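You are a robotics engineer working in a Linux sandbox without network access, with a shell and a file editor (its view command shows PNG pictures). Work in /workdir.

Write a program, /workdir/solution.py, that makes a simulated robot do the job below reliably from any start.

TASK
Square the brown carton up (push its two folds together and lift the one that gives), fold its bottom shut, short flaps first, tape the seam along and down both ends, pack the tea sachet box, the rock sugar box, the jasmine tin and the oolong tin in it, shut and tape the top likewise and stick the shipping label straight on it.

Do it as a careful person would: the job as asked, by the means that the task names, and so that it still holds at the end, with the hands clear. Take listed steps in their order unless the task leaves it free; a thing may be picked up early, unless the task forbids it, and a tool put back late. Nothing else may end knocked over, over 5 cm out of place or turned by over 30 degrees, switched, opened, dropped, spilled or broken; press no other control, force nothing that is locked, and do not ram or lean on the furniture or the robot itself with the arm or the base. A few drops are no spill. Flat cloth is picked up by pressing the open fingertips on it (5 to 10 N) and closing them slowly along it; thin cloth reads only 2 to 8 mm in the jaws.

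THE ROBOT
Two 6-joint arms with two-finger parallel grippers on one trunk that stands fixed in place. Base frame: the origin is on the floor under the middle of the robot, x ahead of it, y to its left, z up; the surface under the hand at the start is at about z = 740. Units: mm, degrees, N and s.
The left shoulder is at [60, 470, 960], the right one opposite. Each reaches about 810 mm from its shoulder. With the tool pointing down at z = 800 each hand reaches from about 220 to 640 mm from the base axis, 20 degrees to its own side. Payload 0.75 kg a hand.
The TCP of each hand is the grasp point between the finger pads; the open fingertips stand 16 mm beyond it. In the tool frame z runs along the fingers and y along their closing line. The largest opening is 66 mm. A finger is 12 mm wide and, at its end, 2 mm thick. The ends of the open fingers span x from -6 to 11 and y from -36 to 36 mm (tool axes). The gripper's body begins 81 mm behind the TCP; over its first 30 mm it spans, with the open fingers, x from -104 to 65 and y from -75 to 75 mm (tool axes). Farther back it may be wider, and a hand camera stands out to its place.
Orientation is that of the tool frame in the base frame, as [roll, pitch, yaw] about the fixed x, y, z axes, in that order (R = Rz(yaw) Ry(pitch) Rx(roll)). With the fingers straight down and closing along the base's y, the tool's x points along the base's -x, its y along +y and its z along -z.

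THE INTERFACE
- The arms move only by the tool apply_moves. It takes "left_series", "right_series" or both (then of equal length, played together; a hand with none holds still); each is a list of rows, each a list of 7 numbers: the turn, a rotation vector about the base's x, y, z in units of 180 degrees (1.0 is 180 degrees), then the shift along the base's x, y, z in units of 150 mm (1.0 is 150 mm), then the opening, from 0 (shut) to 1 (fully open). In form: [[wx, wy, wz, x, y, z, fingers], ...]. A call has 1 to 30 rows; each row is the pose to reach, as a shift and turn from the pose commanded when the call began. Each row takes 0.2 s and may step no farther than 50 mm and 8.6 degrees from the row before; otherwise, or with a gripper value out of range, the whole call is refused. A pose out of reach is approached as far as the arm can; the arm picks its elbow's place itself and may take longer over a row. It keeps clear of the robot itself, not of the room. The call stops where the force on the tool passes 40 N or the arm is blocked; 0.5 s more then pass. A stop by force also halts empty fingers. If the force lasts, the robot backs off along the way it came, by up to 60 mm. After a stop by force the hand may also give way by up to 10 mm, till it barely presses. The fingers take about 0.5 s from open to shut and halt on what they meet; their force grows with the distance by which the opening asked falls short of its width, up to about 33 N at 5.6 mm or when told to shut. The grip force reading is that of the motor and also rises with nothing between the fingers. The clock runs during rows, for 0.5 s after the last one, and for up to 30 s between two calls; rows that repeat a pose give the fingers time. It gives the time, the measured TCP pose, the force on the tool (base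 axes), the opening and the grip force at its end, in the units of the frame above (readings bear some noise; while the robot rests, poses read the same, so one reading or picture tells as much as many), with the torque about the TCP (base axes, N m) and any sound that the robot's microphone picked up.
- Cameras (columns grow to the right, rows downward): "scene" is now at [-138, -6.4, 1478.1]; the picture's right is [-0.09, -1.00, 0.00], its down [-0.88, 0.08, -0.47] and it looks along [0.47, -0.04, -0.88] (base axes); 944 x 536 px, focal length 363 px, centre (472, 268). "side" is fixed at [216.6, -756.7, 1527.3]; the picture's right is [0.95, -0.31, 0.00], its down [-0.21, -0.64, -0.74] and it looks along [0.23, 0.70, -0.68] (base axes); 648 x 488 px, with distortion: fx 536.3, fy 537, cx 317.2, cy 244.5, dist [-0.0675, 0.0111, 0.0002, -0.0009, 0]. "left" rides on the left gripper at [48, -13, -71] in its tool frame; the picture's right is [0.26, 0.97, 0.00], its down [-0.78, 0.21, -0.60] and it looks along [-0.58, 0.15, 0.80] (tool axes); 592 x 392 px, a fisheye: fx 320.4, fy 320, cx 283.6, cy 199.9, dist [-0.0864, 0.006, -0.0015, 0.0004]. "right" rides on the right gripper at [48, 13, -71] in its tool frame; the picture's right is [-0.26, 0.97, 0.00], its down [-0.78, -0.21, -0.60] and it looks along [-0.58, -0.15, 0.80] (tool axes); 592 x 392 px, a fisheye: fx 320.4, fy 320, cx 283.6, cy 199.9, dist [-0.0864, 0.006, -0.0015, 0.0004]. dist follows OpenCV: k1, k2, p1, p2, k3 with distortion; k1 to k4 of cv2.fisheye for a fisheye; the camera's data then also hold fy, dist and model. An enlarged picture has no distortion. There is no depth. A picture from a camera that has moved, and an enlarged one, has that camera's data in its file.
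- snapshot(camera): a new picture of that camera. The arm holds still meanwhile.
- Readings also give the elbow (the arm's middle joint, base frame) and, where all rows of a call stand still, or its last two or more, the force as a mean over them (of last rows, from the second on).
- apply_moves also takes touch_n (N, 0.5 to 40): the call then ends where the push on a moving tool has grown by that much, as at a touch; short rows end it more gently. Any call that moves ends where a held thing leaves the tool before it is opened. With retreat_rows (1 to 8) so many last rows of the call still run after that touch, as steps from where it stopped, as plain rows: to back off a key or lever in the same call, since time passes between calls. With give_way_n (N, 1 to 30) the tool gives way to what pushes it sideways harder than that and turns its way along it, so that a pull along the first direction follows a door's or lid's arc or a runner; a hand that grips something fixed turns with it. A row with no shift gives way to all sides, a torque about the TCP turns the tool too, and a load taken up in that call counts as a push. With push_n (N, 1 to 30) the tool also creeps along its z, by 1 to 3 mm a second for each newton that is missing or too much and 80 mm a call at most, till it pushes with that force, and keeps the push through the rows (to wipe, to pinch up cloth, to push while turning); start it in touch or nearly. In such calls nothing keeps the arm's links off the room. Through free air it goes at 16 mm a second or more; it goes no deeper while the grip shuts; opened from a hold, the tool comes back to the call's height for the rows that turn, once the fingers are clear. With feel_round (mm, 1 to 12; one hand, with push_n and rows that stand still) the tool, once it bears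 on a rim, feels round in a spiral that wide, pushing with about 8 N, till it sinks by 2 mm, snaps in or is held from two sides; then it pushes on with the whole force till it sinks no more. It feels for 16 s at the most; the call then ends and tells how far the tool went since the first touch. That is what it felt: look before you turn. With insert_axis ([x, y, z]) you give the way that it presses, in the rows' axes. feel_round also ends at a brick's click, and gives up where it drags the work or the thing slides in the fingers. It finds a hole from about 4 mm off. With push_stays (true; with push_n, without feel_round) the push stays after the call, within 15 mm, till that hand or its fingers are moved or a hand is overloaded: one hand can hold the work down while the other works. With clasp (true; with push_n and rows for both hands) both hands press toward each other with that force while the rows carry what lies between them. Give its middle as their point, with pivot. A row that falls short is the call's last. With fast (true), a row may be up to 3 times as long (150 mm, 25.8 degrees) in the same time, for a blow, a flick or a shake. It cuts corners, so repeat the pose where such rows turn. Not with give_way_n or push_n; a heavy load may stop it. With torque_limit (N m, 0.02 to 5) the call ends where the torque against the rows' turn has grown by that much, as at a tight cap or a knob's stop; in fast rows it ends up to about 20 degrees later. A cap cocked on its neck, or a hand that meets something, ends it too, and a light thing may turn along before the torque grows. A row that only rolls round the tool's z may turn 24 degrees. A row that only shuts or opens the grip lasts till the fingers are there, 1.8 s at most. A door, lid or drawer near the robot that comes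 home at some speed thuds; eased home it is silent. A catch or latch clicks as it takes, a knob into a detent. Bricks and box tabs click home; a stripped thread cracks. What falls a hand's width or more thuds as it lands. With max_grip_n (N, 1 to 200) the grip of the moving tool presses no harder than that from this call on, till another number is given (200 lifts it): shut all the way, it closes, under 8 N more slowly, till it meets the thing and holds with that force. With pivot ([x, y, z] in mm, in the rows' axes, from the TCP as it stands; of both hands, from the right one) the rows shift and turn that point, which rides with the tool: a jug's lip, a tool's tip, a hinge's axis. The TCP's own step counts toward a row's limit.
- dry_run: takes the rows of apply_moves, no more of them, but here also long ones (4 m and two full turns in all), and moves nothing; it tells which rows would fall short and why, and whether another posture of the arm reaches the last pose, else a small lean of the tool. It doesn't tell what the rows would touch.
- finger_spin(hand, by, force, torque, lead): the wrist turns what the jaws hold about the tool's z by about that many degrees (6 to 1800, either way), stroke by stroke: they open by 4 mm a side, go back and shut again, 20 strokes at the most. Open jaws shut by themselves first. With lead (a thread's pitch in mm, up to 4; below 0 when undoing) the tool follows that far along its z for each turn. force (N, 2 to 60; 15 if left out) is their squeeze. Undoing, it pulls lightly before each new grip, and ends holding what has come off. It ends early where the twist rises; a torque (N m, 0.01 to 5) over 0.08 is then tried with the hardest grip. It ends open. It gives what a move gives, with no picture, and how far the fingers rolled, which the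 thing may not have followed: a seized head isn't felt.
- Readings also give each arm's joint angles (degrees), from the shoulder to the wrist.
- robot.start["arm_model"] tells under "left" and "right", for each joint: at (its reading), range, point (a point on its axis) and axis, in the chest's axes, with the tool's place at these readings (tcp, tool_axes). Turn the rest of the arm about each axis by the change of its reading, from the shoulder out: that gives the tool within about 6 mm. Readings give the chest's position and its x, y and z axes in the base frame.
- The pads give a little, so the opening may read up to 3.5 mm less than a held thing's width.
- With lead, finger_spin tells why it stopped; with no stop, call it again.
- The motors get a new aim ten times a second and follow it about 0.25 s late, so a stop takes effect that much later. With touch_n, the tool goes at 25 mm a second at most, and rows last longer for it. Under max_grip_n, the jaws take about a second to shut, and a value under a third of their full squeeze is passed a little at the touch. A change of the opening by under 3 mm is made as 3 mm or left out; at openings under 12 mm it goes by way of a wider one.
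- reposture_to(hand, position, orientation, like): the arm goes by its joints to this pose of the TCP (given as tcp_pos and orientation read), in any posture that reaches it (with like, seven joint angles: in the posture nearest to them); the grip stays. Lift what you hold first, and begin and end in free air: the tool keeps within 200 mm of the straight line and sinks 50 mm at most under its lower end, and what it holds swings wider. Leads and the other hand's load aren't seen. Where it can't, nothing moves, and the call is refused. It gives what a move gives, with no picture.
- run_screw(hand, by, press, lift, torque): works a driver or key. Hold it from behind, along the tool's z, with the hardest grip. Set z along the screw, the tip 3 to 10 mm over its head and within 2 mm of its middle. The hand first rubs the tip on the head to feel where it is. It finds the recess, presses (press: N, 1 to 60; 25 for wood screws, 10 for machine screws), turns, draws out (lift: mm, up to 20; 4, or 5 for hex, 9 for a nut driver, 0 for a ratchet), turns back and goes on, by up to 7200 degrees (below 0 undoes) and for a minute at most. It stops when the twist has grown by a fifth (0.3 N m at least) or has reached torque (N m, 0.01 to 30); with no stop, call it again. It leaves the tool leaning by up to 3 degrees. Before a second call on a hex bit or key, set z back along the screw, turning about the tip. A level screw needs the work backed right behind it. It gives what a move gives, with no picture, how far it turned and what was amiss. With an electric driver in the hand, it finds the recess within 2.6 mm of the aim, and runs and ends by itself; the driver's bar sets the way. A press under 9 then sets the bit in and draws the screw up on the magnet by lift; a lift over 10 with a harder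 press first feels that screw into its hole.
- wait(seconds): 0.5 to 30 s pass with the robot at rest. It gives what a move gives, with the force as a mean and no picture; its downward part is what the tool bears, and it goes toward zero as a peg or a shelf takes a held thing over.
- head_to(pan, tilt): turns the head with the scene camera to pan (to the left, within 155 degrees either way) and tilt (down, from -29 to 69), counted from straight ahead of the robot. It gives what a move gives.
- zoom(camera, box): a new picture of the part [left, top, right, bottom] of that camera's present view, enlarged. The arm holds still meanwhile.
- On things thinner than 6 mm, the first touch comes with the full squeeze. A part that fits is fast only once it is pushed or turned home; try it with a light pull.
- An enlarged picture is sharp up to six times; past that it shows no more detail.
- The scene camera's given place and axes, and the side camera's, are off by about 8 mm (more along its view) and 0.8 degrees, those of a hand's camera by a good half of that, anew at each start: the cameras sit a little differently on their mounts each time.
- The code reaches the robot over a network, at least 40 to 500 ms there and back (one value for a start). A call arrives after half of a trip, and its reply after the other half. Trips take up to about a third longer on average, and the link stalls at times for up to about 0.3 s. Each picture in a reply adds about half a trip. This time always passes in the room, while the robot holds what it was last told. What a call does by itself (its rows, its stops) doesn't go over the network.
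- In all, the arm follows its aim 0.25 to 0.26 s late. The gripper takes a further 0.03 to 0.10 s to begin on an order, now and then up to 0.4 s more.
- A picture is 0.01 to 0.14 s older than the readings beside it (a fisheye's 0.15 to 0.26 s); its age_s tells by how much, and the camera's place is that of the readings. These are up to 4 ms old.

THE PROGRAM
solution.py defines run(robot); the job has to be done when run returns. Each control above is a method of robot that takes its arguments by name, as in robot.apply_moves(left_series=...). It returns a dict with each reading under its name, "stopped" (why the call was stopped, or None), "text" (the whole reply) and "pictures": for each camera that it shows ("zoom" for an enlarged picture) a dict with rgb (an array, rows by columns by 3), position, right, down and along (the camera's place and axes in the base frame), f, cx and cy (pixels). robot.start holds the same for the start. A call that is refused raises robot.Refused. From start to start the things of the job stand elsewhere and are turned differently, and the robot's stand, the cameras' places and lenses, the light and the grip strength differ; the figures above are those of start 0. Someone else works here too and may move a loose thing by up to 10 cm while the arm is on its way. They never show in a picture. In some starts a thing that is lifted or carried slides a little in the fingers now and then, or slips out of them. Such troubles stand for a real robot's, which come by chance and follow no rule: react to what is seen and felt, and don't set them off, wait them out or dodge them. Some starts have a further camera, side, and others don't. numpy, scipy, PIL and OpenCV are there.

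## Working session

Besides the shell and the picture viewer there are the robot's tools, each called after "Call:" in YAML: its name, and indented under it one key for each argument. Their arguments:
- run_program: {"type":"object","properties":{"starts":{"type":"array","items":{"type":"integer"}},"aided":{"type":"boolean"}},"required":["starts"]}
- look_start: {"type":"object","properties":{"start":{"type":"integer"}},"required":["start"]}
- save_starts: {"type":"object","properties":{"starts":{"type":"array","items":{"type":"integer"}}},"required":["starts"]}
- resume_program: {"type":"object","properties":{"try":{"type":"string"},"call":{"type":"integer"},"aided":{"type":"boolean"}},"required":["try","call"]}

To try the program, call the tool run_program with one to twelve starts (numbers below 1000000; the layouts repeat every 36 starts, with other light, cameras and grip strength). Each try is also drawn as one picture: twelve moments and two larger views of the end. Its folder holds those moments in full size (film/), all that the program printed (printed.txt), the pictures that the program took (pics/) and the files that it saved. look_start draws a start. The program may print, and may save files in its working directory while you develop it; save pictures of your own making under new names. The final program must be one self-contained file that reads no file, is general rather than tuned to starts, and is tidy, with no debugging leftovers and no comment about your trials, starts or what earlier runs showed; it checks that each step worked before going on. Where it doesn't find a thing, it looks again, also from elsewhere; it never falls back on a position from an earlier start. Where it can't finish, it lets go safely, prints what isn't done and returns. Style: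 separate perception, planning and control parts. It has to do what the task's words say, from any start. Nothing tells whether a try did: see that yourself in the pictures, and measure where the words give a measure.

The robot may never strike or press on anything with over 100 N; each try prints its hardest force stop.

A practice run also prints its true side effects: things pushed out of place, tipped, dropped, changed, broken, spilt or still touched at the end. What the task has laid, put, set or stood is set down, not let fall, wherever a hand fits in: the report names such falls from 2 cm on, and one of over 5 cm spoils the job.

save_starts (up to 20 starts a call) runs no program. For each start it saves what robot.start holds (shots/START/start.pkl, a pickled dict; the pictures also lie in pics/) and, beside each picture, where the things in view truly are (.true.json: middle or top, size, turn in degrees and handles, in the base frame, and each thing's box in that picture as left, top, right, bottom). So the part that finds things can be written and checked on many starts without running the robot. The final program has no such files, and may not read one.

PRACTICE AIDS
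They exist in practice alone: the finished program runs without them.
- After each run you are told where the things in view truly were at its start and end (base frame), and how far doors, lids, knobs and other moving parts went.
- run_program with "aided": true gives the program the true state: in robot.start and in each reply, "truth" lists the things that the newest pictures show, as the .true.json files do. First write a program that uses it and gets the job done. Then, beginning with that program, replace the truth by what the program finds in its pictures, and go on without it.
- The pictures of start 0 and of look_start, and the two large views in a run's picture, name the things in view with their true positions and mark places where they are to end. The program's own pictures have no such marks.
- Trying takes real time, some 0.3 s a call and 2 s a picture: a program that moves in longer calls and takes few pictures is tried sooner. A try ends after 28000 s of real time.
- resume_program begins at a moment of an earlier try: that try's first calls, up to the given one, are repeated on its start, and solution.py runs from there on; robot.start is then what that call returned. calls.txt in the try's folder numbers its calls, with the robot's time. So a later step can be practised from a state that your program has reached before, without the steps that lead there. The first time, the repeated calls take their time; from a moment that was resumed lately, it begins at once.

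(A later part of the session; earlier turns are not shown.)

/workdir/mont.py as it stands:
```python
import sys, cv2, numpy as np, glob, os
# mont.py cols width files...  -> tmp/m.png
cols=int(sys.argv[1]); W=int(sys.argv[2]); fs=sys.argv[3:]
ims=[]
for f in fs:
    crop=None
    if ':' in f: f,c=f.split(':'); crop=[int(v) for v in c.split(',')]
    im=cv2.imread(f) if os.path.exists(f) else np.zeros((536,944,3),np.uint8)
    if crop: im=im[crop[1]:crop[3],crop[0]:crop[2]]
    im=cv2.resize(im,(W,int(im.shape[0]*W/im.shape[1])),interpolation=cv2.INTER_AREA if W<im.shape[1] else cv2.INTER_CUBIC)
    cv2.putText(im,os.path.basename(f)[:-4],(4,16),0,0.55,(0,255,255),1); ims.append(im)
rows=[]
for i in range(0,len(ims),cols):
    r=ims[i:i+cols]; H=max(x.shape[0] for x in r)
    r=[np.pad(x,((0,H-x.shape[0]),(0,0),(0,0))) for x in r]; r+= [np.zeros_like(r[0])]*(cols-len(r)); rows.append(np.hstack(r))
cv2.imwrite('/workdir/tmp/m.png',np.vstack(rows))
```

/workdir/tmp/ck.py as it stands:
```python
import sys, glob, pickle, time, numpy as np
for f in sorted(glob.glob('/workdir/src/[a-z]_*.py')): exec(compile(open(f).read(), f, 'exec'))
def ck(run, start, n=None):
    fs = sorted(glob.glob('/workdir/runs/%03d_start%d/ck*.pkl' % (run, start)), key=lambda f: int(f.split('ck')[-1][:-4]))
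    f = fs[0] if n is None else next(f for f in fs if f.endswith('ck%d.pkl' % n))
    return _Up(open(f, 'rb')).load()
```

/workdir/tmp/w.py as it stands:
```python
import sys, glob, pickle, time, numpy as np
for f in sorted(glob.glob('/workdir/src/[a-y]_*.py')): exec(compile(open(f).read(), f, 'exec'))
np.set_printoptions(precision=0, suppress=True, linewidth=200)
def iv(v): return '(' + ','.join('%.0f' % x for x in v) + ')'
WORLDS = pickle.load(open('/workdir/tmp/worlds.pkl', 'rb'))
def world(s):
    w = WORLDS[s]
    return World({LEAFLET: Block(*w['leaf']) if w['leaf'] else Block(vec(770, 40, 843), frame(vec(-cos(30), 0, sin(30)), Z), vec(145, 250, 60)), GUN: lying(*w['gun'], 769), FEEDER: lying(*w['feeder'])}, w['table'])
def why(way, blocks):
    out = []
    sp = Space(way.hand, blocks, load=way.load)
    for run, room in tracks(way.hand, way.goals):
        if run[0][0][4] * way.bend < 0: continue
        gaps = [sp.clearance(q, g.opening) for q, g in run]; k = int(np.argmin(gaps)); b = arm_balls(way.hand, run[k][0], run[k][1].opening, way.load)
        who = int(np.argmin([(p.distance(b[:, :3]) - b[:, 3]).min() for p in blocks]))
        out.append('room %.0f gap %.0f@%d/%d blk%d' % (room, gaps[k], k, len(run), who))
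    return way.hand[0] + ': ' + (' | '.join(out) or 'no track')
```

```bash
cd /workdir; cat src/e_seek.py src/e_fit.py
```

```text
# ======================================================================================
# Perception: finding the things
# ======================================================================================

FREE = 60, 60, 40  # the spread of a position and a heading that are hardly known


def sound(found, length):
    return found is not None and found.share > 0.45 and found.length > length


def find_table(picture):
    """The outline of the table's top."""
    x, y = np.mgrid[200:900:10, -1000:800:10]
    white = picture.sample(np.stack([x, y, np.full(x.shape, TABLE)], axis=-1), 'white')[0] > 0.5
    labels = ndimage.label(ndimage.binary_opening(white, iterations=2))[0]
    top = labels == np.bincount(labels[labels > 0]).argmax()
    return cv2.convexHull(np.column_stack([x[top], y[top]]).astype(np.float32))


def find_leaflet(cloud):
    """The leaflet and the room behind it, from the landmarks that lie in one steep plane."""
    points = cloud[(np.abs(cloud - vec(700, 0, 900)) < vec(250, 600, 110)).all(axis=1)]
    if len(points) < 40:
        return None
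    chance, face = np.random.default_rng(0), points[:0]
    for a, b, c in chance.choice(points, (200, 3)):
        normal = unit(np.cross(b - a, c - a) + 1e-9)
        near = points[np.abs((points - a) @ normal) < 5]
        face = near if len(near) > len(face) and abs(normal[0]) > 0.6 else face
    if len(face) < 30:
        return None
    middle = face.mean(axis=0)
    normal = np.linalg.svd(face - middle, full_matrices=False)[2][2]
    R = frame(-normal * np.sign(normal[0]), Z)
    sides = np.percentile((face - middle) @ R[:, 1], (1, 99))
    middle += R[:, 1] * sides.mean() + R[:, 0] * (TABLE + 133 - middle[2]) / R[2, 0] - R[:, 2] * 60
    return Block(middle, R, vec(145, max(430 - np.ptp(sides) / 2, 215), 60))


def find_good(kind, pictures, spots, floor, screens, guess=None):
    """One of the goods, near its guessed place or else at one of the spots; floor(point) is what it may rest on."""
    def tried(attitude, spot, yaws, among=pictures):
        def shape(values):
            return [resting(kind, attitude, *values)]
        starts = [(*spot[:2], yaw, floor(spot)) for yaw in yaws]
        found = best_fit(shape, starts, (*FREE, 1), among, 20, screens)
        return found, shape(found.values)[0]

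    if guess is not None and guess.R[2, 2] > 0.9:
        for among, share in ((pictures, 0.6), *[([picture], 0.72) for picture in pictures]):
            found, good = tried(np.eye(3), guess.p, [heading(guess.R[:, 0])], among)
            if sound(found, 120) and found.share > share:
                return good
    options = []
    for spot in spots:
        for rank, attitude in enumerate(attitudes(kind)):
            found, good = tried(attitude, spot, [0] if kind.round and not rank else range(0, 180, 30))
            if sound(found, 70):
                options.append((merit(found) * (0.65 if rank else 1), good))
    return max(options, key=lambda option: option[0])[1] if options else None


def from_guess(shape, guess, starts, spread, pictures, screens, reach=30):
    """The fit from the guess if that is a good one, else the best one from the starts."""
    fits = [fit(shape, guess, spread, pictures, (20, 12, 8, 5, 4, 3), screens)] if guess is not None else []
    if starts and not (fits and fits[0].share > 0.7):
        fits.append(best_fit(shape, starts, spread, pictures, reach, screens))
    return max(fits, key=merit, default=None)


def find_pose(parts, height, pictures, guess, spots, screens):
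    """The pose of a thing of these parts that lies at this height; its first part may be at one of the spots."""
    found = from_guess(lambda values: placed(lying(*values, height), parts),
                       guess and (*guess.p[:2], heading(guess.R[:, 0])), around(spots, parts[0].p), FREE, pictures, screens)
    return lying(*found.values, height) if sound(found, 250) else None


def around(spots, point):
    """Starts for a fit, with any heading, that put a thing's point at one of the spots."""
    return [(*(spot - rot(Z, yaw) @ point)[:2], yaw) for spot in spots for yaw in range(0, 360, 30)]


def find_tube(pictures, guess, spots, screens, loose):
    """The lying carton; loose is how uncertain its opening is."""
    if guess is None:
        starts = [(*start, FLAT) for start in around(spots, vec(0, -75, 0))]
    else:
        openings = [guess.opened] if loose < 12 else [FLAT, 20, 45, 65, 85]
        starts = [(*place, guess.yaw, opened) for opened in openings
                  for place in [guess[:2]] + [(spot + guess.left * 75 * cos(opened))[:2] for spot in spots]]
    found = from_guess(lambda values: Tube(*values).blocks(), guess, starts, (*FREE, loose), pictures, screens, 40)
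    if found is not None and found.values[3] < 12:
        found = fit(lambda values: Tube(*values, FLAT).blocks(), found.values[:3], FREE, pictures, (12, 6, 4, 3), screens)
    return Tube(*[*found.values, FLAT][:4]) if sound(found, 400) else None


def flap_evidence(box, side, pictures, screens):
    """How well the outline of one flap matches the pictures."""
    blocks, total = box.blocks(), 0
    for picture in pictures:
        line = outline(blocks, picture.view.position, screens, only=4 + side)
        if line is not None and len(line.part):
            _, clear, in_view = edges_near(line, blocks, picture, 4)
            total += np.sum((clear - 0.45) * in_view * (line.own[:, 0] > -0.8))
    return total


def find_box(pictures, guess, spots, screens, loose):
    """The standing carton, near the guess or at one of the spots; loose is how uncertain each flap is."""
    def shape(values):
        return Box(*values, guess.rim).blocks()

    def flaps_sought(box):
        for side in np.flatnonzero(loose > 12):
            angles = range(-77, 120, 7) if guess.flaps[side] < 80 else guess.flaps[side] + np.arange(-42, 36, 7)
            options = [box._replace(**{box._fields[3 + side]: angle}) for angle in angles]
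            box = max(options, key=lambda option: flap_evidence(option, side, pictures, screens)
                      - min(((option.flaps[side] - guess.flaps[side]) / loose[side]) ** 2, 7))
        return box

    loose = np.broadcast_to(vec(*np.atleast_1d(loose)), 4)
    shear = 5 if guess.rim == ON_FLAPS and min(guess.left, guess.right) < 45 else 1.5
    starts = [(*spot[:2], guess.yaw + turn, *guess[3:-1]) for spot in spots for turn in range(-60, 61, 30)]
    found = from_guess(shape, guess[:-1], starts, (*FREE, *np.minimum(loose, 12), shear), pictures, screens)
    if loose.max() > 12:
        box = flaps_sought(Box(*found.values, guess.rim))
        found = fit(shape, box[:-1], (*FREE, *np.minimum(loose, 8), shear), pictures, (12, 8, 5, 4, 3), screens)
    return Box(*found.values, guess.rim) if sound(found, 350) else None


def find_gun_in_hand(pictures, tool, guess, screens):
    """The gun's pose in the axes of the tool that holds it."""
    def held(values):
        turn = turned_by(values[3:])
        return Pose(turn @ guess.p + values[:3], turn @ guess.R)

    found = max((fit(lambda values: placed(tool.place(held(values)), GUN_PARTS), (0, 0, 0, 0, swing, twist),
                     (8, 1, 8, 4, 9, 2.5), pictures, (24, 16, 10, 6, 4, 3), screens)
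                 for swing, twist in ((0, 0), (-12, 0), (12, 0), (0, -10), (0, 10))), key=merit)
    return held(found.values) if sound(found, 200) else None


def find_label(pictures, guess, loose):
    """The label near its guessed pose; loose is how uncertain its sag is."""
    def shape(values):
        x, y, turn, sag = values
        end, swing = guess.p - guess.R[:, 0] * LABEL_HALF[0], rot(Z, turn) @ rot(guess.R[:, 1], sag)
        return [guess._replace(p=end + vec(x, y, 0) + swing @ (guess.p - end), R=swing @ guess.R)]

    found = best_fit(shape, [(0, 0, turn, 0) for turn in (0, -15, 15)], (15, 15, 15, loose), pictures, 24)
    return shape(found.values)[0] if sound(found, 120) else None


def tape_shown(picture, box, end):
    """Whether the picture shows tape down an end of the carton (1 or -1), or all along its seam (0)."""
    stations = [(end * (LONG + BOARD) / 2, up) for up in range(-28, -11, 4)] if end else [(x, 0) for x in range(-96, 97, 8)]
    across = np.arange(-62, 63, 4)
    look, = picture.sample(vec(*[[box.at(along, y, up) for y in across] for along, up in stations]), 'tape')
    tape = look > np.median(look[:, np.abs(across) > 36], axis=1, keepdims=True) + 0.07
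    return np.mean(tape.sum(axis=1) > 7 if end else tape[:, np.abs(across) == 6].all(axis=1)) > 0.75


class Sight:
    """Takes pictures and corrects them by the calibration."""

    def __init__(self, motion):
        self.motion = motion
        self.calibration = Calibration()
        self.whites = {}
        self.overview = None

    def shot(self, hand=None):
        camera = hand or 'scene'
        self.motion.rest(0.5)
        view = View(self.motion.call('snapshot', camera=camera)['pictures'][camera])
        if hand is None:
            self.overview = Shot(view, None, None)
            return self.overview
        return Shot(view, hand, self.motion[hand].q - self.motion[hand].offsets)

    def enlarged(self, point, half):
        """The head camera's picture of what lies within half of the point."""
        view = self.calibration.corrected(self.overview)
        middle, radius = view.project(point), view.focal * half / np.linalg.norm(point - view.position)
        box = np.r_[np.clip(middle - radius, 0, view.size - 20), np.clip(middle + radius, 20, view.size)]
        reply = self.motion.call('zoom', camera='scene', box=box.astype(int).tolist())
        return Shot(View(reply['pictures']['zoom']), None, None)

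    def balance(self):
        """Takes each camera's white from how the table looked to it."""
        for hand in (None, *HANDS):
            colours = [table_colour(self.calibration.corrected(shot)) for shot in self.calibration.shots if shot.hand == hand]
            self.whites[hand] = np.median([colour for colour in colours if colour is not None], axis=0)

    def picture(self, shot):
        return Picture(self.calibration.corrected(shot), self.whites[shot.hand])

    def pictures(self, point, half, hands=()):
        return [self.picture(shot) for shot in (*map(self.shot, hands), self.enlarged(point, half))]


class World(dict):
    """Where the things that lie about were last seen, by their names."""

    def __init__(self, things, table=None):
        super().__init__(things)
        self.table = table

    def parts(self, name):
        if name == CARTON:
            return self[name].blocks()
        return placed(self[name], {GUN: GUN_PARTS, FEEDER: FEEDER_PARTS}[name]) if name in (GUN, FEEDER) else [self[name]]

    def blocks(self, *without):
        """What stands in the way; the flat carton counts as part of the table."""
        return STAND + [part for name in self if name not in without and not is_flat(self[name]) for part in self.parts(name)]

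    def corners(self, name):
        return np.vstack([part.corners() for part in self.parts(name)])

    def inland(self, point):
        """How far a point lies from the table's edges."""
        return cv2.pointPolygonTest(self.table, (float(point[0]), float(point[1])), True)

    def footing(self, carton):
        """How much farther from the table's edge the carton is than it has to be, to neither tip nor hang on it."""
        walls = [crease for crease, _ in carton.creases()[2:]] if isinstance(carton, Box) and carton.rim == ON_FLAPS else []
        return min([self.inland(carton) - 68, *[self.inland(wall) - 12 for wall in walls]])

    def in_box(self, point):
        box = self.get(CARTON)
        return isinstance(box, Box) and (np.abs(box.local(point)[:2]) < vec(LONG, SHORT) / 2).all()

    def floor(self, point):
        """The height of what a thing at this point would rest on."""
        carton = self.get(CARTON)
        if is_flat(carton) and (np.abs(carton.pose().inverse().at(*point)) < vec(185, np.inf, 125)).all():
            return TABLE + 2 * BOARD
        return FLOOR if self.in_box(point) else TABLE

    def spots(self, name, pictures, paint, height, least):
        """Up to three places on the table that show this paint and aren't taken by the gun."""
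        taken = self.parts(GUN) if GUN in self and name != GUN else []
        found = []
        for spot in (spot for picture in pictures for spot in picture.patches(paint, TABLE + height, least)):
            if (spot[0] > 100 and self.inland(vec(max(spot[0], 300), spot[1])) > -20
                    and all(part.distance(spot) > 25 for part in taken)
                    and all(np.linalg.norm(spot - other) > 30 for other in found)):
                found.append(spot)
        return found[:3]

    def seek(self, name, pictures, loose):
        """The thing as the pictures show it, or None; loose is how uncertain the carton's folds are."""
        guess, screens = self.get(name), self.blocks(name)
        if name in GOODS:
            spots = self.spots(name, pictures, GOODS[name].paint, 25, 400)
            return find_good(GOODS[name], pictures, spots, self.floor, screens, guess)
        if name == GUN:
            spots = self.spots(name, pictures, 'orange', 40, 2500)
            return find_pose(GUN_PARTS, TABLE + GUN_HEIGHT, pictures, guess, spots, screens)
        if name == FEEDER:
            return find_pose(FEEDER_PARTS, TABLE, pictures, guess, self.spots(name, pictures, 'dark', 50, 3000), screens)
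        height = self.corners(name)[:, 2].mean() - TABLE if guess else BOARD
        spots = self.spots(name, pictures[-1:], 'card', height, 12000)[:1]
        return (find_box if isinstance(guess, Box) else find_tube)(pictures, guess, spots, screens, loose)


# ======================================================================================
# Perception: fitting shapes to pictures
# ======================================================================================

# The least and the greatest hue, saturation and brightness, where the table is white.
PAINTS = {'card': ((18, 0.25, 0.15), (39, 0.9, 9)), 'orange': ((20, 0.58, 0.2), (37, 1, 9)),
          'yellow': ((38, 0.42, 0.3), (58, 1, 9)), 'green': ((95, 0.22, 0.15), (165, 1, 9)),
          'purple': ((265, 0.22, 0.1), (325, 1, 9)), 'red': ((-15, 0.42, 0.2), (15, 1, 9)),
          'dark': ((-99, 0, 0), (999, 0.33, 0.45)), 'white': ((-99, 0, 0.62), (999, 0.17, 9))}
WORKTOP = vec(*[(x, y, TABLE) for x in range(230, 750, 12) for y in range(-600, 400, 12)])

Outline = namedtuple('Outline', 'part own points normals inner')
Fit = namedtuple('Fit', 'values share length')  # the share of the outline in view that was found, and its length


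def table_colour(view):
    pixels = view.project(WORKTOP)
    colours = view.rgb[tuple(pixels[view.shows(pixels)].astype(int).T[::-1])].astype(float)
    if len(colours) < 100:
        return None
    return np.median(colours[colours.min(axis=1) >= np.percentile(colours.min(axis=1), 70)], axis=0)


class Picture:
    """A view whose pixels are sorted by colour."""

    def __init__(self, view, white):
        self.view = view
        rgb = (cv2.GaussianBlur(view.rgb, (0, 0), 0.7) / white).astype(np.float32)
        self.hsv = cv2.cvtColor(rgb, cv2.COLOR_RGB2HSV)
        self.hsv[..., 0] -= 360 * (self.hsv[..., 0] > 335)
        self.layers = {name: cv2.inRange(self.hsv, *limits).astype(np.float32) / 255 for name, limits in PAINTS.items()}
        brush = np.ones((int(2.5 * view.focal[0] / max(view.position[2] - TABLE, 250)) * 2 + 1,) * 2)
        card = cv2.morphologyEx(self.layers['card'], cv2.MORPH_OPEN, brush)
        print_or_shade = ((self.hsv[..., 1] > 0.25) | (self.hsv[..., 2] < 0.42)) * (1 - card)
        for paint in ('purple', 'green'):
            solid = cv2.morphologyEx(self.layers[paint], cv2.MORPH_OPEN, np.ones((3, 3)))
            self.layers[paint] = np.maximum(solid, cv2.dilate(solid, brush, iterations=3) * print_or_shade)
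        for kind in GOODS.values():
            self.layers[kind.paint] = cv2.morphologyEx(self.layers[kind.paint], cv2.MORPH_CLOSE, brush)
        self.layers['dark'] *= 1 - np.max([self.layers[name] for name in ('card', 'green', 'purple')], axis=0)
        self.layers['shade'] = np.log(self.hsv[..., 2] + 0.05)
        self.layers['tape'] = np.log(rgb + 0.02) @ vec(1.5, -1, 0)  # tape is redder or brighter than card
        self.layers['seen'] = np.ones_like(self.layers['shade'])

    def sample(self, points, *layers):
        pixels = self.view.project(points)
        return [ndimage.map_coordinates(self.layers[name], [pixels[..., 1], pixels[..., 0]], order=1) for name in layers]

    def patches(self, paint, height, least):
        """The middles of this paint's patches, taken to be at that height, that cover at least so many mm²."""
        mask = cv2.morphologyEx(self.layers[paint].astype(np.uint8), cv2.MORPH_CLOSE, np.ones((3, 3)))
        _, _, stats, middles = cv2.connectedComponentsWithStats(mask)
        points = self.view.on_level(middles, height)
        areas = stats[:, 4] * (np.linalg.norm(points - self.view.position, axis=1) / self.view.focal[0]) ** 2
        return [points[k] for k in np.argsort(-areas) if k and areas[k] > least]


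def outline(blocks, eye, screens=(), only=None, spacing=5):
    """Points on the painted blocks' outlines that the eye can see, with outward normals across the line of sight."""
    found = []
    for index, part in enumerate(blocks):
        corners = part.corners()
        local = (corners - eye) @ frame(part.p - eye, vec(0.3, 1, 0.1))
        if part.paint is None or only not in (None, index) or local[:, 2].min() < 5:
            continue
        ring = corners[cv2.convexHull((local[:, :2] / local[:, 2:]).astype(np.float32), returnPoints=False)[:, 0]]
        sides = np.roll(ring, -1, axis=0) - ring
        lengths = np.linalg.norm(sides, axis=1)
        side, rest = np.divmod(np.interp(np.arange(spacing / 2, lengths.sum(), spacing),
                                         np.r_[0, np.cumsum(lengths)], np.arange(len(ring) + 1)), 1)
        points = ring[side.astype(int)] + sides[side.astype(int)] * rest[:, None]
        normals = np.cross(sides[side.astype(int)], points - eye)
        normals /= np.linalg.norm(normals, axis=1, keepdims=True)
        hidden, inner = np.zeros((2, len(points)), bool)
        for other in [*blocks[:index], *blocks[index + 1:], *screens]:
            hidden |= other.hides(points + normals * 1.5, eye)
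            if other.paint == part.paint:
                inner |= other.hides(2 * (points + normals * 3) - eye, eye)
        columns = np.full(len(points), index), (points - part.p) @ part.R / part.half, points, normals, inner
        found.append([column[~hidden] for column in columns])
    return Outline(*map(np.concatenate, zip(*found))) if found else None


def edges_near(line, blocks, picture, reach):
    """For each point of an outline: how far out the best edge lies, how clear it is, and whether the spot is in view."""
    step = max(reach / 12, 0.4)
    count, width = int(reach / step), max(int(3.5 / step), 4)
    offsets = (np.arange(-count - width, count + width) + 0.5) * step
    probes = line.points[:, None] + line.normals[:, None] * offsets[:, None]
    paints = np.array([blocks[index].paint for index in line.part])
    seen, dark, shade, *layers = picture.sample(probes, 'seen', 'dark', 'shade', *np.unique(paints))
    paint = np.array(layers)[np.unique(paints, return_inverse=True)[1], np.arange(len(paints))]
    blind = np.maximum(1 - seen, dark * ~np.isin(paints, ('dark', 'white'))[:, None])

    def sides(values, size):
        sums = np.pad(np.cumsum(values, axis=1), ((0, 0), (1, 0)))
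        middle = np.arange(width, width + 2 * count + 1)
        return (sums[:, middle] - sums[:, middle - size]) / size, (sums[:, middle + size] - sums[:, middle]) / size

    inside, outside = sides(paint, width)
    contrast = np.abs(np.subtract(*sides(shade, max(int(1.6 / step), 1))))
    clear = np.where(line.inner[:, None], inside * contrast / (contrast + 0.06), inside - outside)
    clear *= np.maximum(*sides(blind, width)) < 0.4
    places = np.arange(-count, count + 1) * step
    best = (clear * (1 - 0.3 * (places / reach) ** 2)).argmax(axis=1)
    middle = slice(width + count - 3, width + count + 3)
    return places[best], clear[np.arange(len(best)), best], blind[:, middle].mean(axis=1) < 0.3


def fit(shape, start, spread, pictures, reaches=(16, 10, 6, 4, 3), screens=()):
    """The values, each within about its spread of start, for which the blocks of shape(values) match the pictures."""
    start, spread = vec(*start), vec(*spread)
    values = start.copy()
    for reach in reaches:
        blocks = shape(values)
        nudged = [shape(values + step) for step in np.eye(len(values)) * 0.1]
        places, axes = np.array([[b.p for b in s] for s in nudged]), np.array([[b.R * b.half for b in s] for s in nudged])
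        rows = [np.zeros((0, len(values) + 4))]
        for picture in pictures:
            line = outline(blocks, picture.view.position, screens)
            if line is None or not len(line.part):
                continue
            moved = places[:, line.part] + np.einsum('vnij,nj->vni', axes[:, line.part], line.own) - line.points
            grain = np.linalg.norm(line.points - picture.view.position, axis=1) / picture.view.focal[0]
            rows.append(np.column_stack([np.einsum('vni,ni->nv', moved, line.normals) / 0.1, 0.15 / (1 + grain ** 2),
                                         *edges_near(line, blocks, picture, reach)]))
        rows = np.vstack(rows)
        slopes, (trust, misses, clear, in_view) = rows[:, :-4], rows[:, -4:].T
        change = np.zeros(len(values))
        for scale in (1, 0.6, 0.35, 0.35):
            weights = trust * (clear > 0.4) * clear / (1 + ((misses - slopes @ change) / (scale * reach)) ** 2) ** 2
            change = np.linalg.solve(slopes.T @ (slopes * weights[:, None]) + np.diag(spread ** -2),
                                     slopes.T @ (weights * misses) + (start - values) / spread ** 2)
        values += change
    matched = ((clear > 0.4) & (np.abs(misses - slopes @ change) < 2.5)).sum()
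    return Fit(values, matched / max(((in_view > 0) | (clear > 0.4)).sum(), 1), 5 * matched)


def agreement(blocks, pictures):
    """How well these blocks match the pictures just as they are."""
    return fit(lambda _: blocks, [0], [1], pictures, (4,))


def merit(found):
    return found.share ** 2 * found.length


def best_fit(shape, starts, spread, pictures, reach=30, screens=()):
    """Fits roughly from each of the starts, and closely from the best of them."""
    rough = [fit(shape, start, spread, pictures, (reach, reach / 2, reach / 4, 4), screens) for start in starts]
    return fit(shape, max(rough, key=merit).values, spread, pictures, (8, 5, 4, 3), screens) if rough else None
```

```bash
cd /workdir; sed -n 283,462p src/i_job.py
```

```text
    def best_place(self, candidates, wishes, getting_there=lambda place: []):
        """A place with room for the ways that the first wish gives, else the second, and so on; and that wish."""
        blocks = self.world.blocks(CARTON, *self.packed)
        for least, wish in itertools.product((0.55, 0), wishes):
            with contextlib.suppress(Unreachable):
                return choose(candidates, lambda place: wish(place) + getting_there(place), blocks, 0.85, least), wish
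        raise Unreachable('there is no place for the carton')

    def bring_carton(self, spots, *wishes):
        """Brings the carton to where the ways that are to follow have room, unless they have it already."""
        world, start = self.world, self.world[CARTON]
        blocks, safe = world.blocks(CARTON, *self.packed), safe_places(world, start, spots)
        mover = self.drag_flat if is_flat(start) else self.slide_box if start.is_shut else self.lead_box

        def ready(ways, room):
            return (world.footing(world[CARTON]) > min(0, *map(world.footing, safe)) - 12
                    and any(stands_at(world[CARTON], place, 30) for place in safe) and rate_all(ways, blocks) > room)

        if ready(wishes[0](start), 0.7):
            return
        place, wish = self.best_place(safe + [start] * ready([], 0), wishes, lambda place: (
            sliding_ways(start, place) if mover == self.slide_box and place is not start else []))
        room = rate_all(wish(place), blocks)
        for share in (0.7, 0.7, 0.6, 0.45, 0.3, 0.15, 0):
            carton = world[CARTON]
            if ready(wish(carton), share * room):
                return
            with contextlib.suppress(Unreachable):
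                carton = mover(place)
            self.inspect(carton, loose=0.1 if is_flat(carton) else 5)
        raise Trouble('the carton does not come along')

    def drag_flat(self, place):
        end, ways = self.approach(CARTON, lambda: itertools.islice(drags(self.world, place), 1), lambda option: option[1])
        self.drag(ways)
        return end

    def lead_box(self, place):
        grips = self.approach(CARTON, lambda: flap_grips(self.world[CARTON]),
                              lambda grips: leading_ways(self.world[CARTON], place, grips), *self.packed)
        ways = leading_ways(self.world[CARTON], place, grips)
        for hand, goals, *_ in ways:
            self.motion.go(hand, goals[0])
            self.pinch(hand, goals[1])
        self.lead(ways)
        return place

    def pinch(self, hand, goal):
        self.motion.go(hand, goal, step=12, free=False)
        self.check_arrival(hand)
        self.motion.go(hand, *[goal._replace(opening=opening) for opening in (12, 0, 0)], free=False, max_grip_n=200)
        self.check_width(hand, BOARD, 'flap', 3)

    def lead(self, ways):
        """Moves the carton by the flaps that the hands hold, and lets go."""
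        self.motion.move({hand: goals[2:-1] for hand, goals, *_ in ways}, step=12, turn=4, free=False)
        self.motion.move({hand: [goals[-2]._replace(opening=30)] * 2 for hand, goals, *_ in ways}, free=False)
        self.motion.move({hand: goals[-1:] for hand, goals, *_ in ways}, step=12)

    def slide_box(self, place):
        """Slides the shut carton between both hands."""
        self.approach(CARTON, lambda: [None], lambda _: sliding_ways(self.world[CARTON], place), *self.packed)
        motion, stations = self.motion, shifts(self.world[CARTON], place)
        motion.together(clasping(stations[0], 14, up=55))
        motion.together(clasping(stations[0], 14), step=14, free=False)
        self.check_arrival(*HANDS, within=15)
        motion.together(clasping(stations[0]), clasping(stations[0], 0, 6), step=5, free=False)
        motion.together(*[clasping(box, 0, 6, 4) for box in stations], clasping(place, 0, 6), step=14, turn=4, free=False)
        motion.together(clasping(place), clasping(place, 25), clasping(place, 30, up=70), step=10)
        return place

    def turn_over(self):
        self.clear_table()
        if self.inspect().rim == UPRIGHT:
            return
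        end, _ = self.best_place(safe_places(self.world, self.world[CARTON]._replace(rim=UPRIGHT), FLIPPED_PLACES), [
            lambda end: flipping_ways(end._replace(x=350, y=0), end)])
        self.bring_carton(FLIP_PLACES, lambda box: flipping_ways(box, end))
        self.approach(CARTON, lambda: [None], lambda _: flipping_ways(self.world[CARTON], end))
        motion, start = self.motion, self.world[CARTON]
        try:
            motion.together(flipping(start, 90, 25, up=20), flipping(start, 90, 20))
            motion.settle(*HANDS)
            motion.together(flipping(start, 90), flipping(start, 90, 0, 8), step=5, free=False)
            motion.together(*turning_over(start, end, 8), flipping(end, -90, 0, 8), step=14, turn=5, free=False)
            motion.together(flipping(end, -90), flipping(end, -90, 25), step=6)
            motion.together(flipping(end, -90, 60, up=150))
        except Trouble:
            self.withdraw()
        box = self.inspect(end.folded(0, 0, 0, 0)._replace(rim=UPRIGHT))
        if tape_shown(*self.close_pictures(CARTON), box._replace(rim=ON_FLAPS), 0):
            self.inspect(start._replace(x=box.x, y=box.y, yaw=box.yaw))
            raise Trouble('the carton was not turned over')

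    # ---- The flaps

    def fold_short_flaps(self, rest):
        self.approach(CARTON, lambda: [None], lambda _: short_flap_ways(self.world[CARTON]), *self.packed)
        motion, box = self.motion, self.world[CARTON]
        motion.together(*[at_short_flap(box, *station) for station in SHORT_START])
        deep = SHORT_OVERBEND if box.rim == ON_FLAPS else ()
        motion.together(*[at_short_flap(box, *station) for station in (*SHORT_FOLD, *deep)], step=8, free=False)
        motion.rest(SETTING)
        motion.together(*[at_short_flap(box, *station) for station in SHORT_LEAVE], step=12)
        box = self.inspect(box._replace(left=rest, right=rest), loose=(20, 20, 5, 5))
        if min(box.left, box.right) < rest - 25:
            raise Trouble('a short flap is not folded in')

    def shut_bottom(self):
        if self.inspect(loose=15).is_shut:
            return
        self.bring_carton(WORK_PLACES, *BOTTOM_WISHES)
        if min(self.world[CARTON].flaps[:2]) < 80:
            self.fold_short_flaps(88)
        self.approach(CARTON, lambda: [None], lambda _: long_flap_ways(self.world[CARTON]))
        motion, box = self.motion, self.world[CARTON]
        motion.together(at_long_flaps(box, 0, 25))
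        for angle in (15, 30, 45, 60, 75, 90, 100):
            motion.together(at_long_flaps(box, angle), step=8, free=False)
            self.check_arrival(*HANDS, within=30)
        motion.rest(SETTING)
        motion.together(*[at_long_flaps(box, *station) for station in LEAVING_FLAP], step=10)
        self.check_long_flaps(box, 53)

    def check_long_flaps(self, box, rest):
        if not self.inspect(box.folded(88, 88, rest, rest), loose=(1, 1, 20, 20)).is_shut:
            raise Trouble('a long flap is not folded in')

    def splay(self):
        """Bends the long flaps outward, so that a hand fits between them."""
        box = self.inspect(loose=15)
        if all(is_splayed(box, hand) for hand in HANDS):
            return
        self.bring_carton(OPEN_PLACES, lambda box: splaying_ways(box) + packing_ways(box._replace(near=-45)), splaying_ways)
        self.approach(CARTON, lambda: [None], lambda _: splaying_ways(self.world[CARTON]), *self.packed)
        box = self.world[CARTON]
        self.motion.move({hand: goals[:2] for hand, goals, *_ in splaying_ways(box)}, step=12)
        self.motion.move({hand: goals[2:] for hand, goals, *_ in splaying_ways(box)}, step=9)
        box = self.inspect(box._replace(far=-45, near=-45), loose=(5, 5, 20, 20))
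        if not all(is_splayed(box, hand) for hand in HANDS):
            raise Trouble('a long flap is not bent out')

    def pack(self):
        """The right hand holds the light carton by a flap while the left one fills it."""
        self.splay()
        self.clear_table()
        self.bring_carton(OPEN_PLACES, packing_ways)
        self.approach(CARTON, lambda: [None], lambda _: packing_ways(self.world[CARTON])[:1], *self.packed)
        self.motion.go(RIGHT, steadying(self.world[CARTON], 50, 76))
        self.pinch(RIGHT, steadying(self.world[CARTON], 50))
        self.loads[RIGHT] = NO_BALLS
        self.locate(CARTON, loose=3)
        for name in self.unpacked():
            self.put_in(name, BERTHS[name])
        self.release(RIGHT, 40)
        self.motion.go(RIGHT, backed(self.motion[RIGHT].goal, 70), step=14)
        self.check_contents()

    def check_contents(self):
        """What doesn't show in the carton may be hidden by its walls, so it only counts as left out if it is seen elsewhere."""
        self.inspect()
        picture, = self.close_pictures(CARTON)
        self.take_stock(*[name for name, kind in GOODS.items()
                          if not any(map(self.world.in_box, picture.patches(kind.paint, FLOOR + 2 * kind.half[2], 150)))])
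        self.packed = [name for name in GOODS if self.world.in_box(self.world[name].p)]
        if self.unpacked():
            raise Trouble(f'the {self.unpacked()[0]} is not in the carton')

    def put_in(self, name, berth):
        motion, box = self.motion, self.world[CARTON]
        held = self.approach(name, lambda: grasps(self.world[name], [berth.lean]),
                             lambda held: [picking(LEFT, self.world[name], held)._replace(bend=1)])
        self.pick_up(LEFT, name, held)
        goals = setting_in(box, held, berth)
        self.begin([Way(LEFT, goals, bend=1)], CARTON, *GOODS)
        motion.go(LEFT, goals[1], step=18)
        motion.settle(LEFT)
        self.put_down(LEFT, goals[-1])
        self.packed.append(name)
        if berth.shoved:
```

```bash
cd /workdir; cat src/h_crew.py; ls runs/103_start7 runs/103_start8 | head -60; head -30 runs/103_start7/log.txt | cut -c1-220; head -30 runs/103_start8/log.txt | cut -c1-220
```

```text
# ======================================================================================
# The job: finding things and getting to them
# ======================================================================================

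SURVEY = vec((10, -25, 130, 0, 35, -15), (65, -20, 130, -15, 30, -5), (30, -5, 115, -30, 30, -100),
             (60, 5, 80, -55, 75, -110), (70, 10, 125, -80, 50, 120), (55, 22, 105, -90, 45, 125),
             (45, 0, 105, 30, 25, 125), (20, -15, 120, 85, 35, 125))
TABLE_PARTS = (vec(450, 300, 760), 230), (vec(480, -430, 760), 230), (vec(370, -40, 760), 220)
UNSEEN = {'table things': block((150, -700, 700), (800, 700, 830)), LEAFLET: block((520, -400, 700), (900, 400, 1010))}


class Crew:
    """The arms and the cameras, with what is known of the things on the table."""

    def __init__(self, robot):
        self.motion = Motion(robot)
        self.sight = Sight(self.motion)
        self.world = World(UNSEEN)
        self.first_seen = {}
        self.loads = {}  # for each hand that is at work, the balls of what it carries

    def free_hands(self):
        return [hand for hand in HANDS if hand not in self.loads]

    def space(self, hand):
        other = self.motion[OTHER[hand]]
        return Space(hand, [TABLE_TOP, *self.world.blocks()],
                     arm_balls(other.hand, other.q, other.opening, self.loads.get(other.hand, NO_BALLS)),
                     self.loads.get(hand, NO_BALLS))

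    def travel(self, hand, q):
        arm = self.motion[hand]
        if np.abs(arm.plan_q - q).max() > 0.5:
            self.motion.follow(hand, self.space(hand).route(arm.plan_q, q, arm.goal.opening), 0.6 if hand in self.loads else 1)

    def park(self, *hands):
        for hand in hands or self.free_hands():
            self.travel(hand, PARKED)

    def begin(self, ways, *without):
        """Brings each hand to the start of its first way, in a posture from which it can follow that."""
        firsts = {way.hand: way for way in ways[::-1]}
        for hand, way in sorted(firsts.items()):
            q = rate(way, self.world.blocks(*without))[1]
            if q is None:
                raise Unreachable(f'there is no room for the {hand} arm')
            self.travel(hand, q)
            self.motion.go(hand, way.goals[0])
        return list(firsts)

    def calibrate(self):
        """Looks at the table from many sides, and learns from that how the joints and cameras truly sit."""
        calibration = self.sight.calibration
        self.motion.call('head_to', pan=0, tilt=52)
        self.park()
        calibration.add(self.sight.shot())
        for part in ((vec(680, 0, 850), 200), *TABLE_PARTS):
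            calibration.add(self.sight.enlarged(*part))
        for postures in (SURVEY, SURVEY + vec(-6, -5, 4, 10, 6, 20)):
            for hand in HANDS:
                for q in postures:
                    self.travel(hand, q)
                    calibration.add(self.sight.shot(hand))
                self.park(hand)
            if calibration.solve() < 2:
                break
        else:
            raise Trouble('the cameras could not be calibrated')
        for hand in HANDS:
            self.motion[hand].calibrate(calibration.offsets(hand))
        self.sight.balance()

    def survey(self):
        self.calibrate()
        self.world.table = find_table(self.sight.picture(self.sight.overview))
        self.world[LEAFLET] = find_leaflet(self.sight.calibration.cloud()) or UNSEEN[LEAFLET]
        unseen = self.world.pop('table things')
        missed = self.take_stock(GUN, FEEDER, CARTON, *GOODS)
        self.world['table things'] = unseen
        for name in missed:
            self.locate(name)
        del self.world['table things']
        self.first_seen = dict(self.world)

    def wide_pictures(self):
        return [self.sight.picture(self.sight.enlarged(*part)) for part in TABLE_PARTS]

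    def take_stock(self, *names):
        """Looks where these things are now. Returns the names of those that weren't seen."""
        self.park()
        pictures = self.wide_pictures()
        return [name for name in names if not self.note(name, pictures)]

    def note(self, name, pictures, loose=0.1):
        found = self.world.seek(name, pictures, loose)
        if found is not None:
            self.world[name] = found
        return found is not None

    def close_pictures(self, name, hands=()):
        corners = self.world.corners(name)
        return self.sight.pictures(corners.mean(axis=0), np.ptp(corners, axis=0).max() / 2 + 60, hands)

    def looks_for(self, name, hands):
        """Pictures of where a thing was, then of the whole table, then from the hands at other places."""
        if name in self.world:
            yield self.close_pictures(name, hands)
        self.park()
        wide = self.wide_pictures()
        yield wide
        for hand in self.free_hands():
            for q in SURVEY[::2]:
                if self.space(hand).clearance(q, FULL_OPENING) > MARGIN:
                    self.travel(hand, q)
                    yield [self.sight.picture(self.sight.shot(hand)), *wide]
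            self.park(hand)

    def locate(self, name, hands=(), loose=0.1):
        if not any(self.note(name, pictures, loose) for pictures in self.looks_for(name, hands)):
            raise Trouble(f'the {name} is not to be found')
        return self.world[name]

    def inspect(self, *guesses, loose=5):
        """Takes the free hands away and looks at the carton, which may be in the state of any of the guesses."""
        self.world[CARTON] = guesses[0] if guesses else self.world[CARTON]
        self.park()
        if len(guesses) > 1:
            pictures = self.close_pictures(CARTON)
            found = [World({**self.world, CARTON: guess}, self.world.table).seek(CARTON, pictures, loose)
                     for guess in guesses]
            self.world[CARTON] = max(filter(None, found), default=guesses[0],
                                     key=lambda carton: merit(agreement(carton.blocks(), pictures)))
        return self.locate(CARTON, loose=loose)

    def approach(self, name, options, ways_for, *without, enough=0.99):
        """Brings the hands to the start of the best option's ways, and makes sure that the thing is still there."""
        for _ in range(3):
            option = choose(options(), ways_for, self.world.blocks(name, *without), enough)
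            hands = self.begin(ways_for(option), name, *without)
            before = self.world.corners(name)
            self.locate(name, hands)
            moved = np.linalg.norm(self.world.corners(name)[:, None] - before, axis=2).min(axis=1).max()
            if moved < 24 and all(
                    np.linalg.norm(self.motion[way.hand].goal.p - way.goals[0].p) < 40 for way in ways_for(option)[:len(hands)]):
                return option
        raise Trouble(f'the {name} does not stay in its place')

    def back_off(self, hand):
        """Takes a hand away from what it touches, by the freest of a few short ways. One without a load opens first."""
        arm = self.motion[hand]
        arm.stay()
        ways = [-arm.R[:, 2], Z - arm.R[:, 2], Z]
        if hand in self.loads:
            ways.reverse()
        else:
            self.motion.grip(hand, min(arm.opening + 14, FULL_OPENING), max_grip_n=200)
        space = self.space(hand)
        ends = [arm.goal._replace(p=arm.goal.p + unit(way) * reach) for reach in (90, 45) for way in ways]
        ends = [(goal, arm.plan(self.motion.cut({hand: [goal]}, 28, 5)[hand])[-1][1])
                for goal in ends if self.motion.reaches({hand: [goal]})]
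        if ends:
            self.motion.go(hand, max(ends, key=lambda end: min(space.clearance(end[1], arm.opening), MARGIN))[0], step=12)
runs/103_start7:
calls.txt
film
film.png
log.txt
moves.txt
pics
printed.txt
solution.py
trouble125.png
trouble251.png
trouble377.png
trouble503.png

runs/103_start8:
calls.txt
film
film.png
log.txt
moves.txt
pics
printed.txt
solution.py
trouble123.png
trouble248.png
trouble373.png
trouble500.png
  [83] see tape gun (419,-488,769) 0.85/785 n3 err(-5,-3,0) y0 t0
  [83] see label fee (539,-345,740) 0.98/1925 n3 err(-4,-5) y-0 t0
  [83] see carton NONE - n3 
  [83] see tea sache NONE - n3 
  [83] see rock suga (592,-69,758) 0.35/295 n3 err(-4,-6,0) y-2 t0
  [83] see jasmine t NONE 0.52/70 n3 
  [83] see oolong ti NONE 0.52/70 n3 
  [87] see carton NONE - n3 
  [90] see carton NONE - n4 
  [94] see carton NONE - n4 
  [99] see carton NONE - n4 
  [103] see carton NONE - n4 
  [109] see carton NONE - n4 
  [113] see carton NONE - n4 
  [118] see carton NONE - n4 
  [122] see carton NONE - n4 
  [125] TROUBLE the carton is not to be found @ persist:2193 survey:2074 locate:2113
  [125]  | l p(294,472,1057) miss(4,-2,1) r0 F(0,1,0) w66.0 | r p(299,-471,1057) miss(-0,1,1) r0 F(3,1,1) w66.0
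  [210] see tape gun (420,-488,769) 0.83/780 n3 err(-6,-3,0) y0 t0
  [210] see label fee (540,-345,740) 0.98/1930 n3 err(-5,-5) y-1 t0
  [210] see carton NONE - n3 
  [210] see tea sache NONE - n3 
  [210] see rock suga (592,-70,758) 0.99/765 n3 err(-4,-5,0) y-2 t0
  [210] see jasmine t NONE 0.99/765 n3 
  [210] see oolong ti NONE 0.99/765 n3 
  [213] see carton NONE - n3 
  [216] see carton NONE - n4 
  [220] see carton NONE - n4 
  [225] see carton NONE - n4 
  [229] see carton NONE - n4 
  [82] see label fee NONE 0.28/220 n3 
  [82] see carton (355,-57,10,1) 0.66/2985 n3 err(2,1) y0.1 
  [85] see label fee NONE 0.23/125 n3 
  [88] see label fee NONE 0.23/125 n4 
  [92] see label fee NONE 0.94/80 n4 
  [97] see label fee NONE 0.00/0 n4 
  [101] see label fee NONE 0.00/0 n4 
  [107] see label fee NONE 0.17/155 n4 
  [111] see label fee NONE 0.00/0 n4 
  [116] see label fee NONE 0.00/0 n4 
  [120] see label fee NONE 0.00/0 n4 
  [123] TROUBLE the label feeder is not to be found @ persist:2193 survey:2074 locate:2113
  [123]  | l p(294,472,1055) miss(5,-2,2) r1 F(-0,-0,-1) w65.9 | r p(298,-471,1056) miss(0,1,1) r0 F(3,1,2) w65.9
  [207] see tape gun (462,-559,769) 0.87/675 n3 err(5,-3,0) y1 t0
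  [207] see label fee NONE 0.29/200 n3 
  [207] see carton (355,-56,10,1) 0.67/3080 n3 err(2,0) y0.2 
  [210] see label fee NONE 0.23/110 n3 
  [213] see label fee NONE 0.23/110 n4 
  [217] see label fee NONE 0.89/80 n4 
  [222] see label fee NONE 0.00/0 n4 
  [226] see label fee NONE 0.00/0 n4 
  [232] see label fee NONE 0.19/185 n4 
  [236] see label fee NONE 0.00/0 n4 
  [241] see label fee NONE 0.00/0 n4 
  [245] see label fee NONE 0.00/0 n4 
  [248] TROUBLE the label feeder is not to be found @ persist:2193 survey:2074 locate:2113
  [248]  | l p(295,472,1056) miss(4,-2,1) r0 F(1,-0,-1) w65.9 | r p(299,-470,1056) miss(-0,0,2) r0 F(3,0,1) w65.9
  [332] see tape gun (462,-559,769) 0.87/675 n3 err(5,-3,0) y1 t0
  [332] see label fee NONE 0.28/215 n3 
  [332] see carton (355,-56,10,1) 0.64/2950 n3 err(2,-0) y0.3 
```

```bash
cd /workdir; python3 mont.py 2 800 runs/103_start7/trouble125.png runs/103_start8/trouble123.png; ls runs/103_start7/pics | head -70 | tr '\n' ' '; cat tmp/fl.py | head -40; cat tmp/wk.py
```

```text
000_left.json 000_left.png 000_right.json 000_right.png 000_scene.json 000_scene.png 000_side.json 000_side.png 011_scene.json 011_scene.png 012_zoom.json 012_zoom.png 013_zoom.json 013_zoom.png 014_zoom.json 014_zoom.png 015_zoom.json 015_zoom.png 019_left.json 019_left.png 023_left.json 023_left.png 028_left.json 028_left.png 033_left.json 033_left.png 040_left.json 040_left.png 044_left.json 044_left.png 049_left.json 049_left.png 054_left.json 054_left.png 062_right.json 062_right.png 067_right.json 067_right.png 072_right.json 072_right.png 077_right.json 077_right.png 084_right.json 084_right.png 087_right.json 087_right.png 092_right.json 092_right.png 097_right.json 097_right.png 104_zoom.json 104_zoom.png 105_zoom.json 105_zoom.png 106_zoom.json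 106_zoom.png 109_zoom.json 109_zoom.png 110_zoom.json 110_zoom.png 111_zoom.json 111_zoom.png 114_left.json 114_left.png 119_left.json 119_left.png 125_left.json 125_left.png 130_left.json 130_left.png exec(open('tmp/ck.py').read())
import re, json
def pic(J, run, start, n, cam='zoom', q=None):
    D = '/workdir/runs/%03d_start%d/' % (run, start)
    calls = [int(l.split()[0]) for l in open(D + 'calls.txt') if l.split()[3:4] == ['zoom']]
    b = sorted(glob.glob(D + 'pics/*_zoom.png'), key=lambda f: int(f.split('/')[-1].split('_')[0]))[calls.index(n)][:-4]
    d = json.load(open(b + '.json')); d['rgb'] = cv2.imread(b + '.png')[..., ::-1]
    return J.sight.picture(Shot(View(d), None, None))
if __name__ == '__main__':
  for start in (0, 4, 2, 21, 31, 13, 26, 30, 18):
    J = ck(99, start)[0]
    cks = sorted(int(f.split('ck')[-1][:-4]) for f in glob.glob('runs/099_start%d/ck*.pkl' % start))
    prev = None
    for l in open('runs/099_start%d/log.txt' % start):
        m = re.match(r'\s+\[(\d+)\] see carton \(([-\d,]+)\) \S+ n1 (.*)', l)
        if not m: continue
        v = [float(x) for x in m.group(2).split(',')]
        if len(v) < 9: continue
        n = int(m.group(1)); box = Box(*v)
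        if prev is not None and np.abs(box.flaps[2:] - prev.flaps[2:]).max() > 25 and 'BTF' not in m.group(3)[:40] + 'x' and not (box.flaps == 90).all():
            W = ck(99, start, min([c for c in cks if c >= n] or [cks[-1]]))[0].world
            p = [pic(J, 99, start, n)]; out = ''
            for side in (2, 3):
                A = np.arange(-98, 120, 7); e = np.array([flap_evidence(box._replace(**{box._fields[3 + side]: a}), side, p, W.blocks(CARTON)) for a in A])
                pk = [k for k in np.argsort(-e) if e[k] >= e[max(k - 2, 0):k + 3].max()][:3]
                out += ' | ' + ' '.join('%d:%.0f' % (A[k], e[k]) for k in pk)
            print(start, n, iv(box.flaps), int(box.rim), out, re.sub(r'err\S+ y\S+', '', m.group(3))[:30])
        prev = box
exec(open('/workdir/tmp/ck.py').read())
exec(open('/workdir/tmp/w.py').read().split("\n",2)[2])
```

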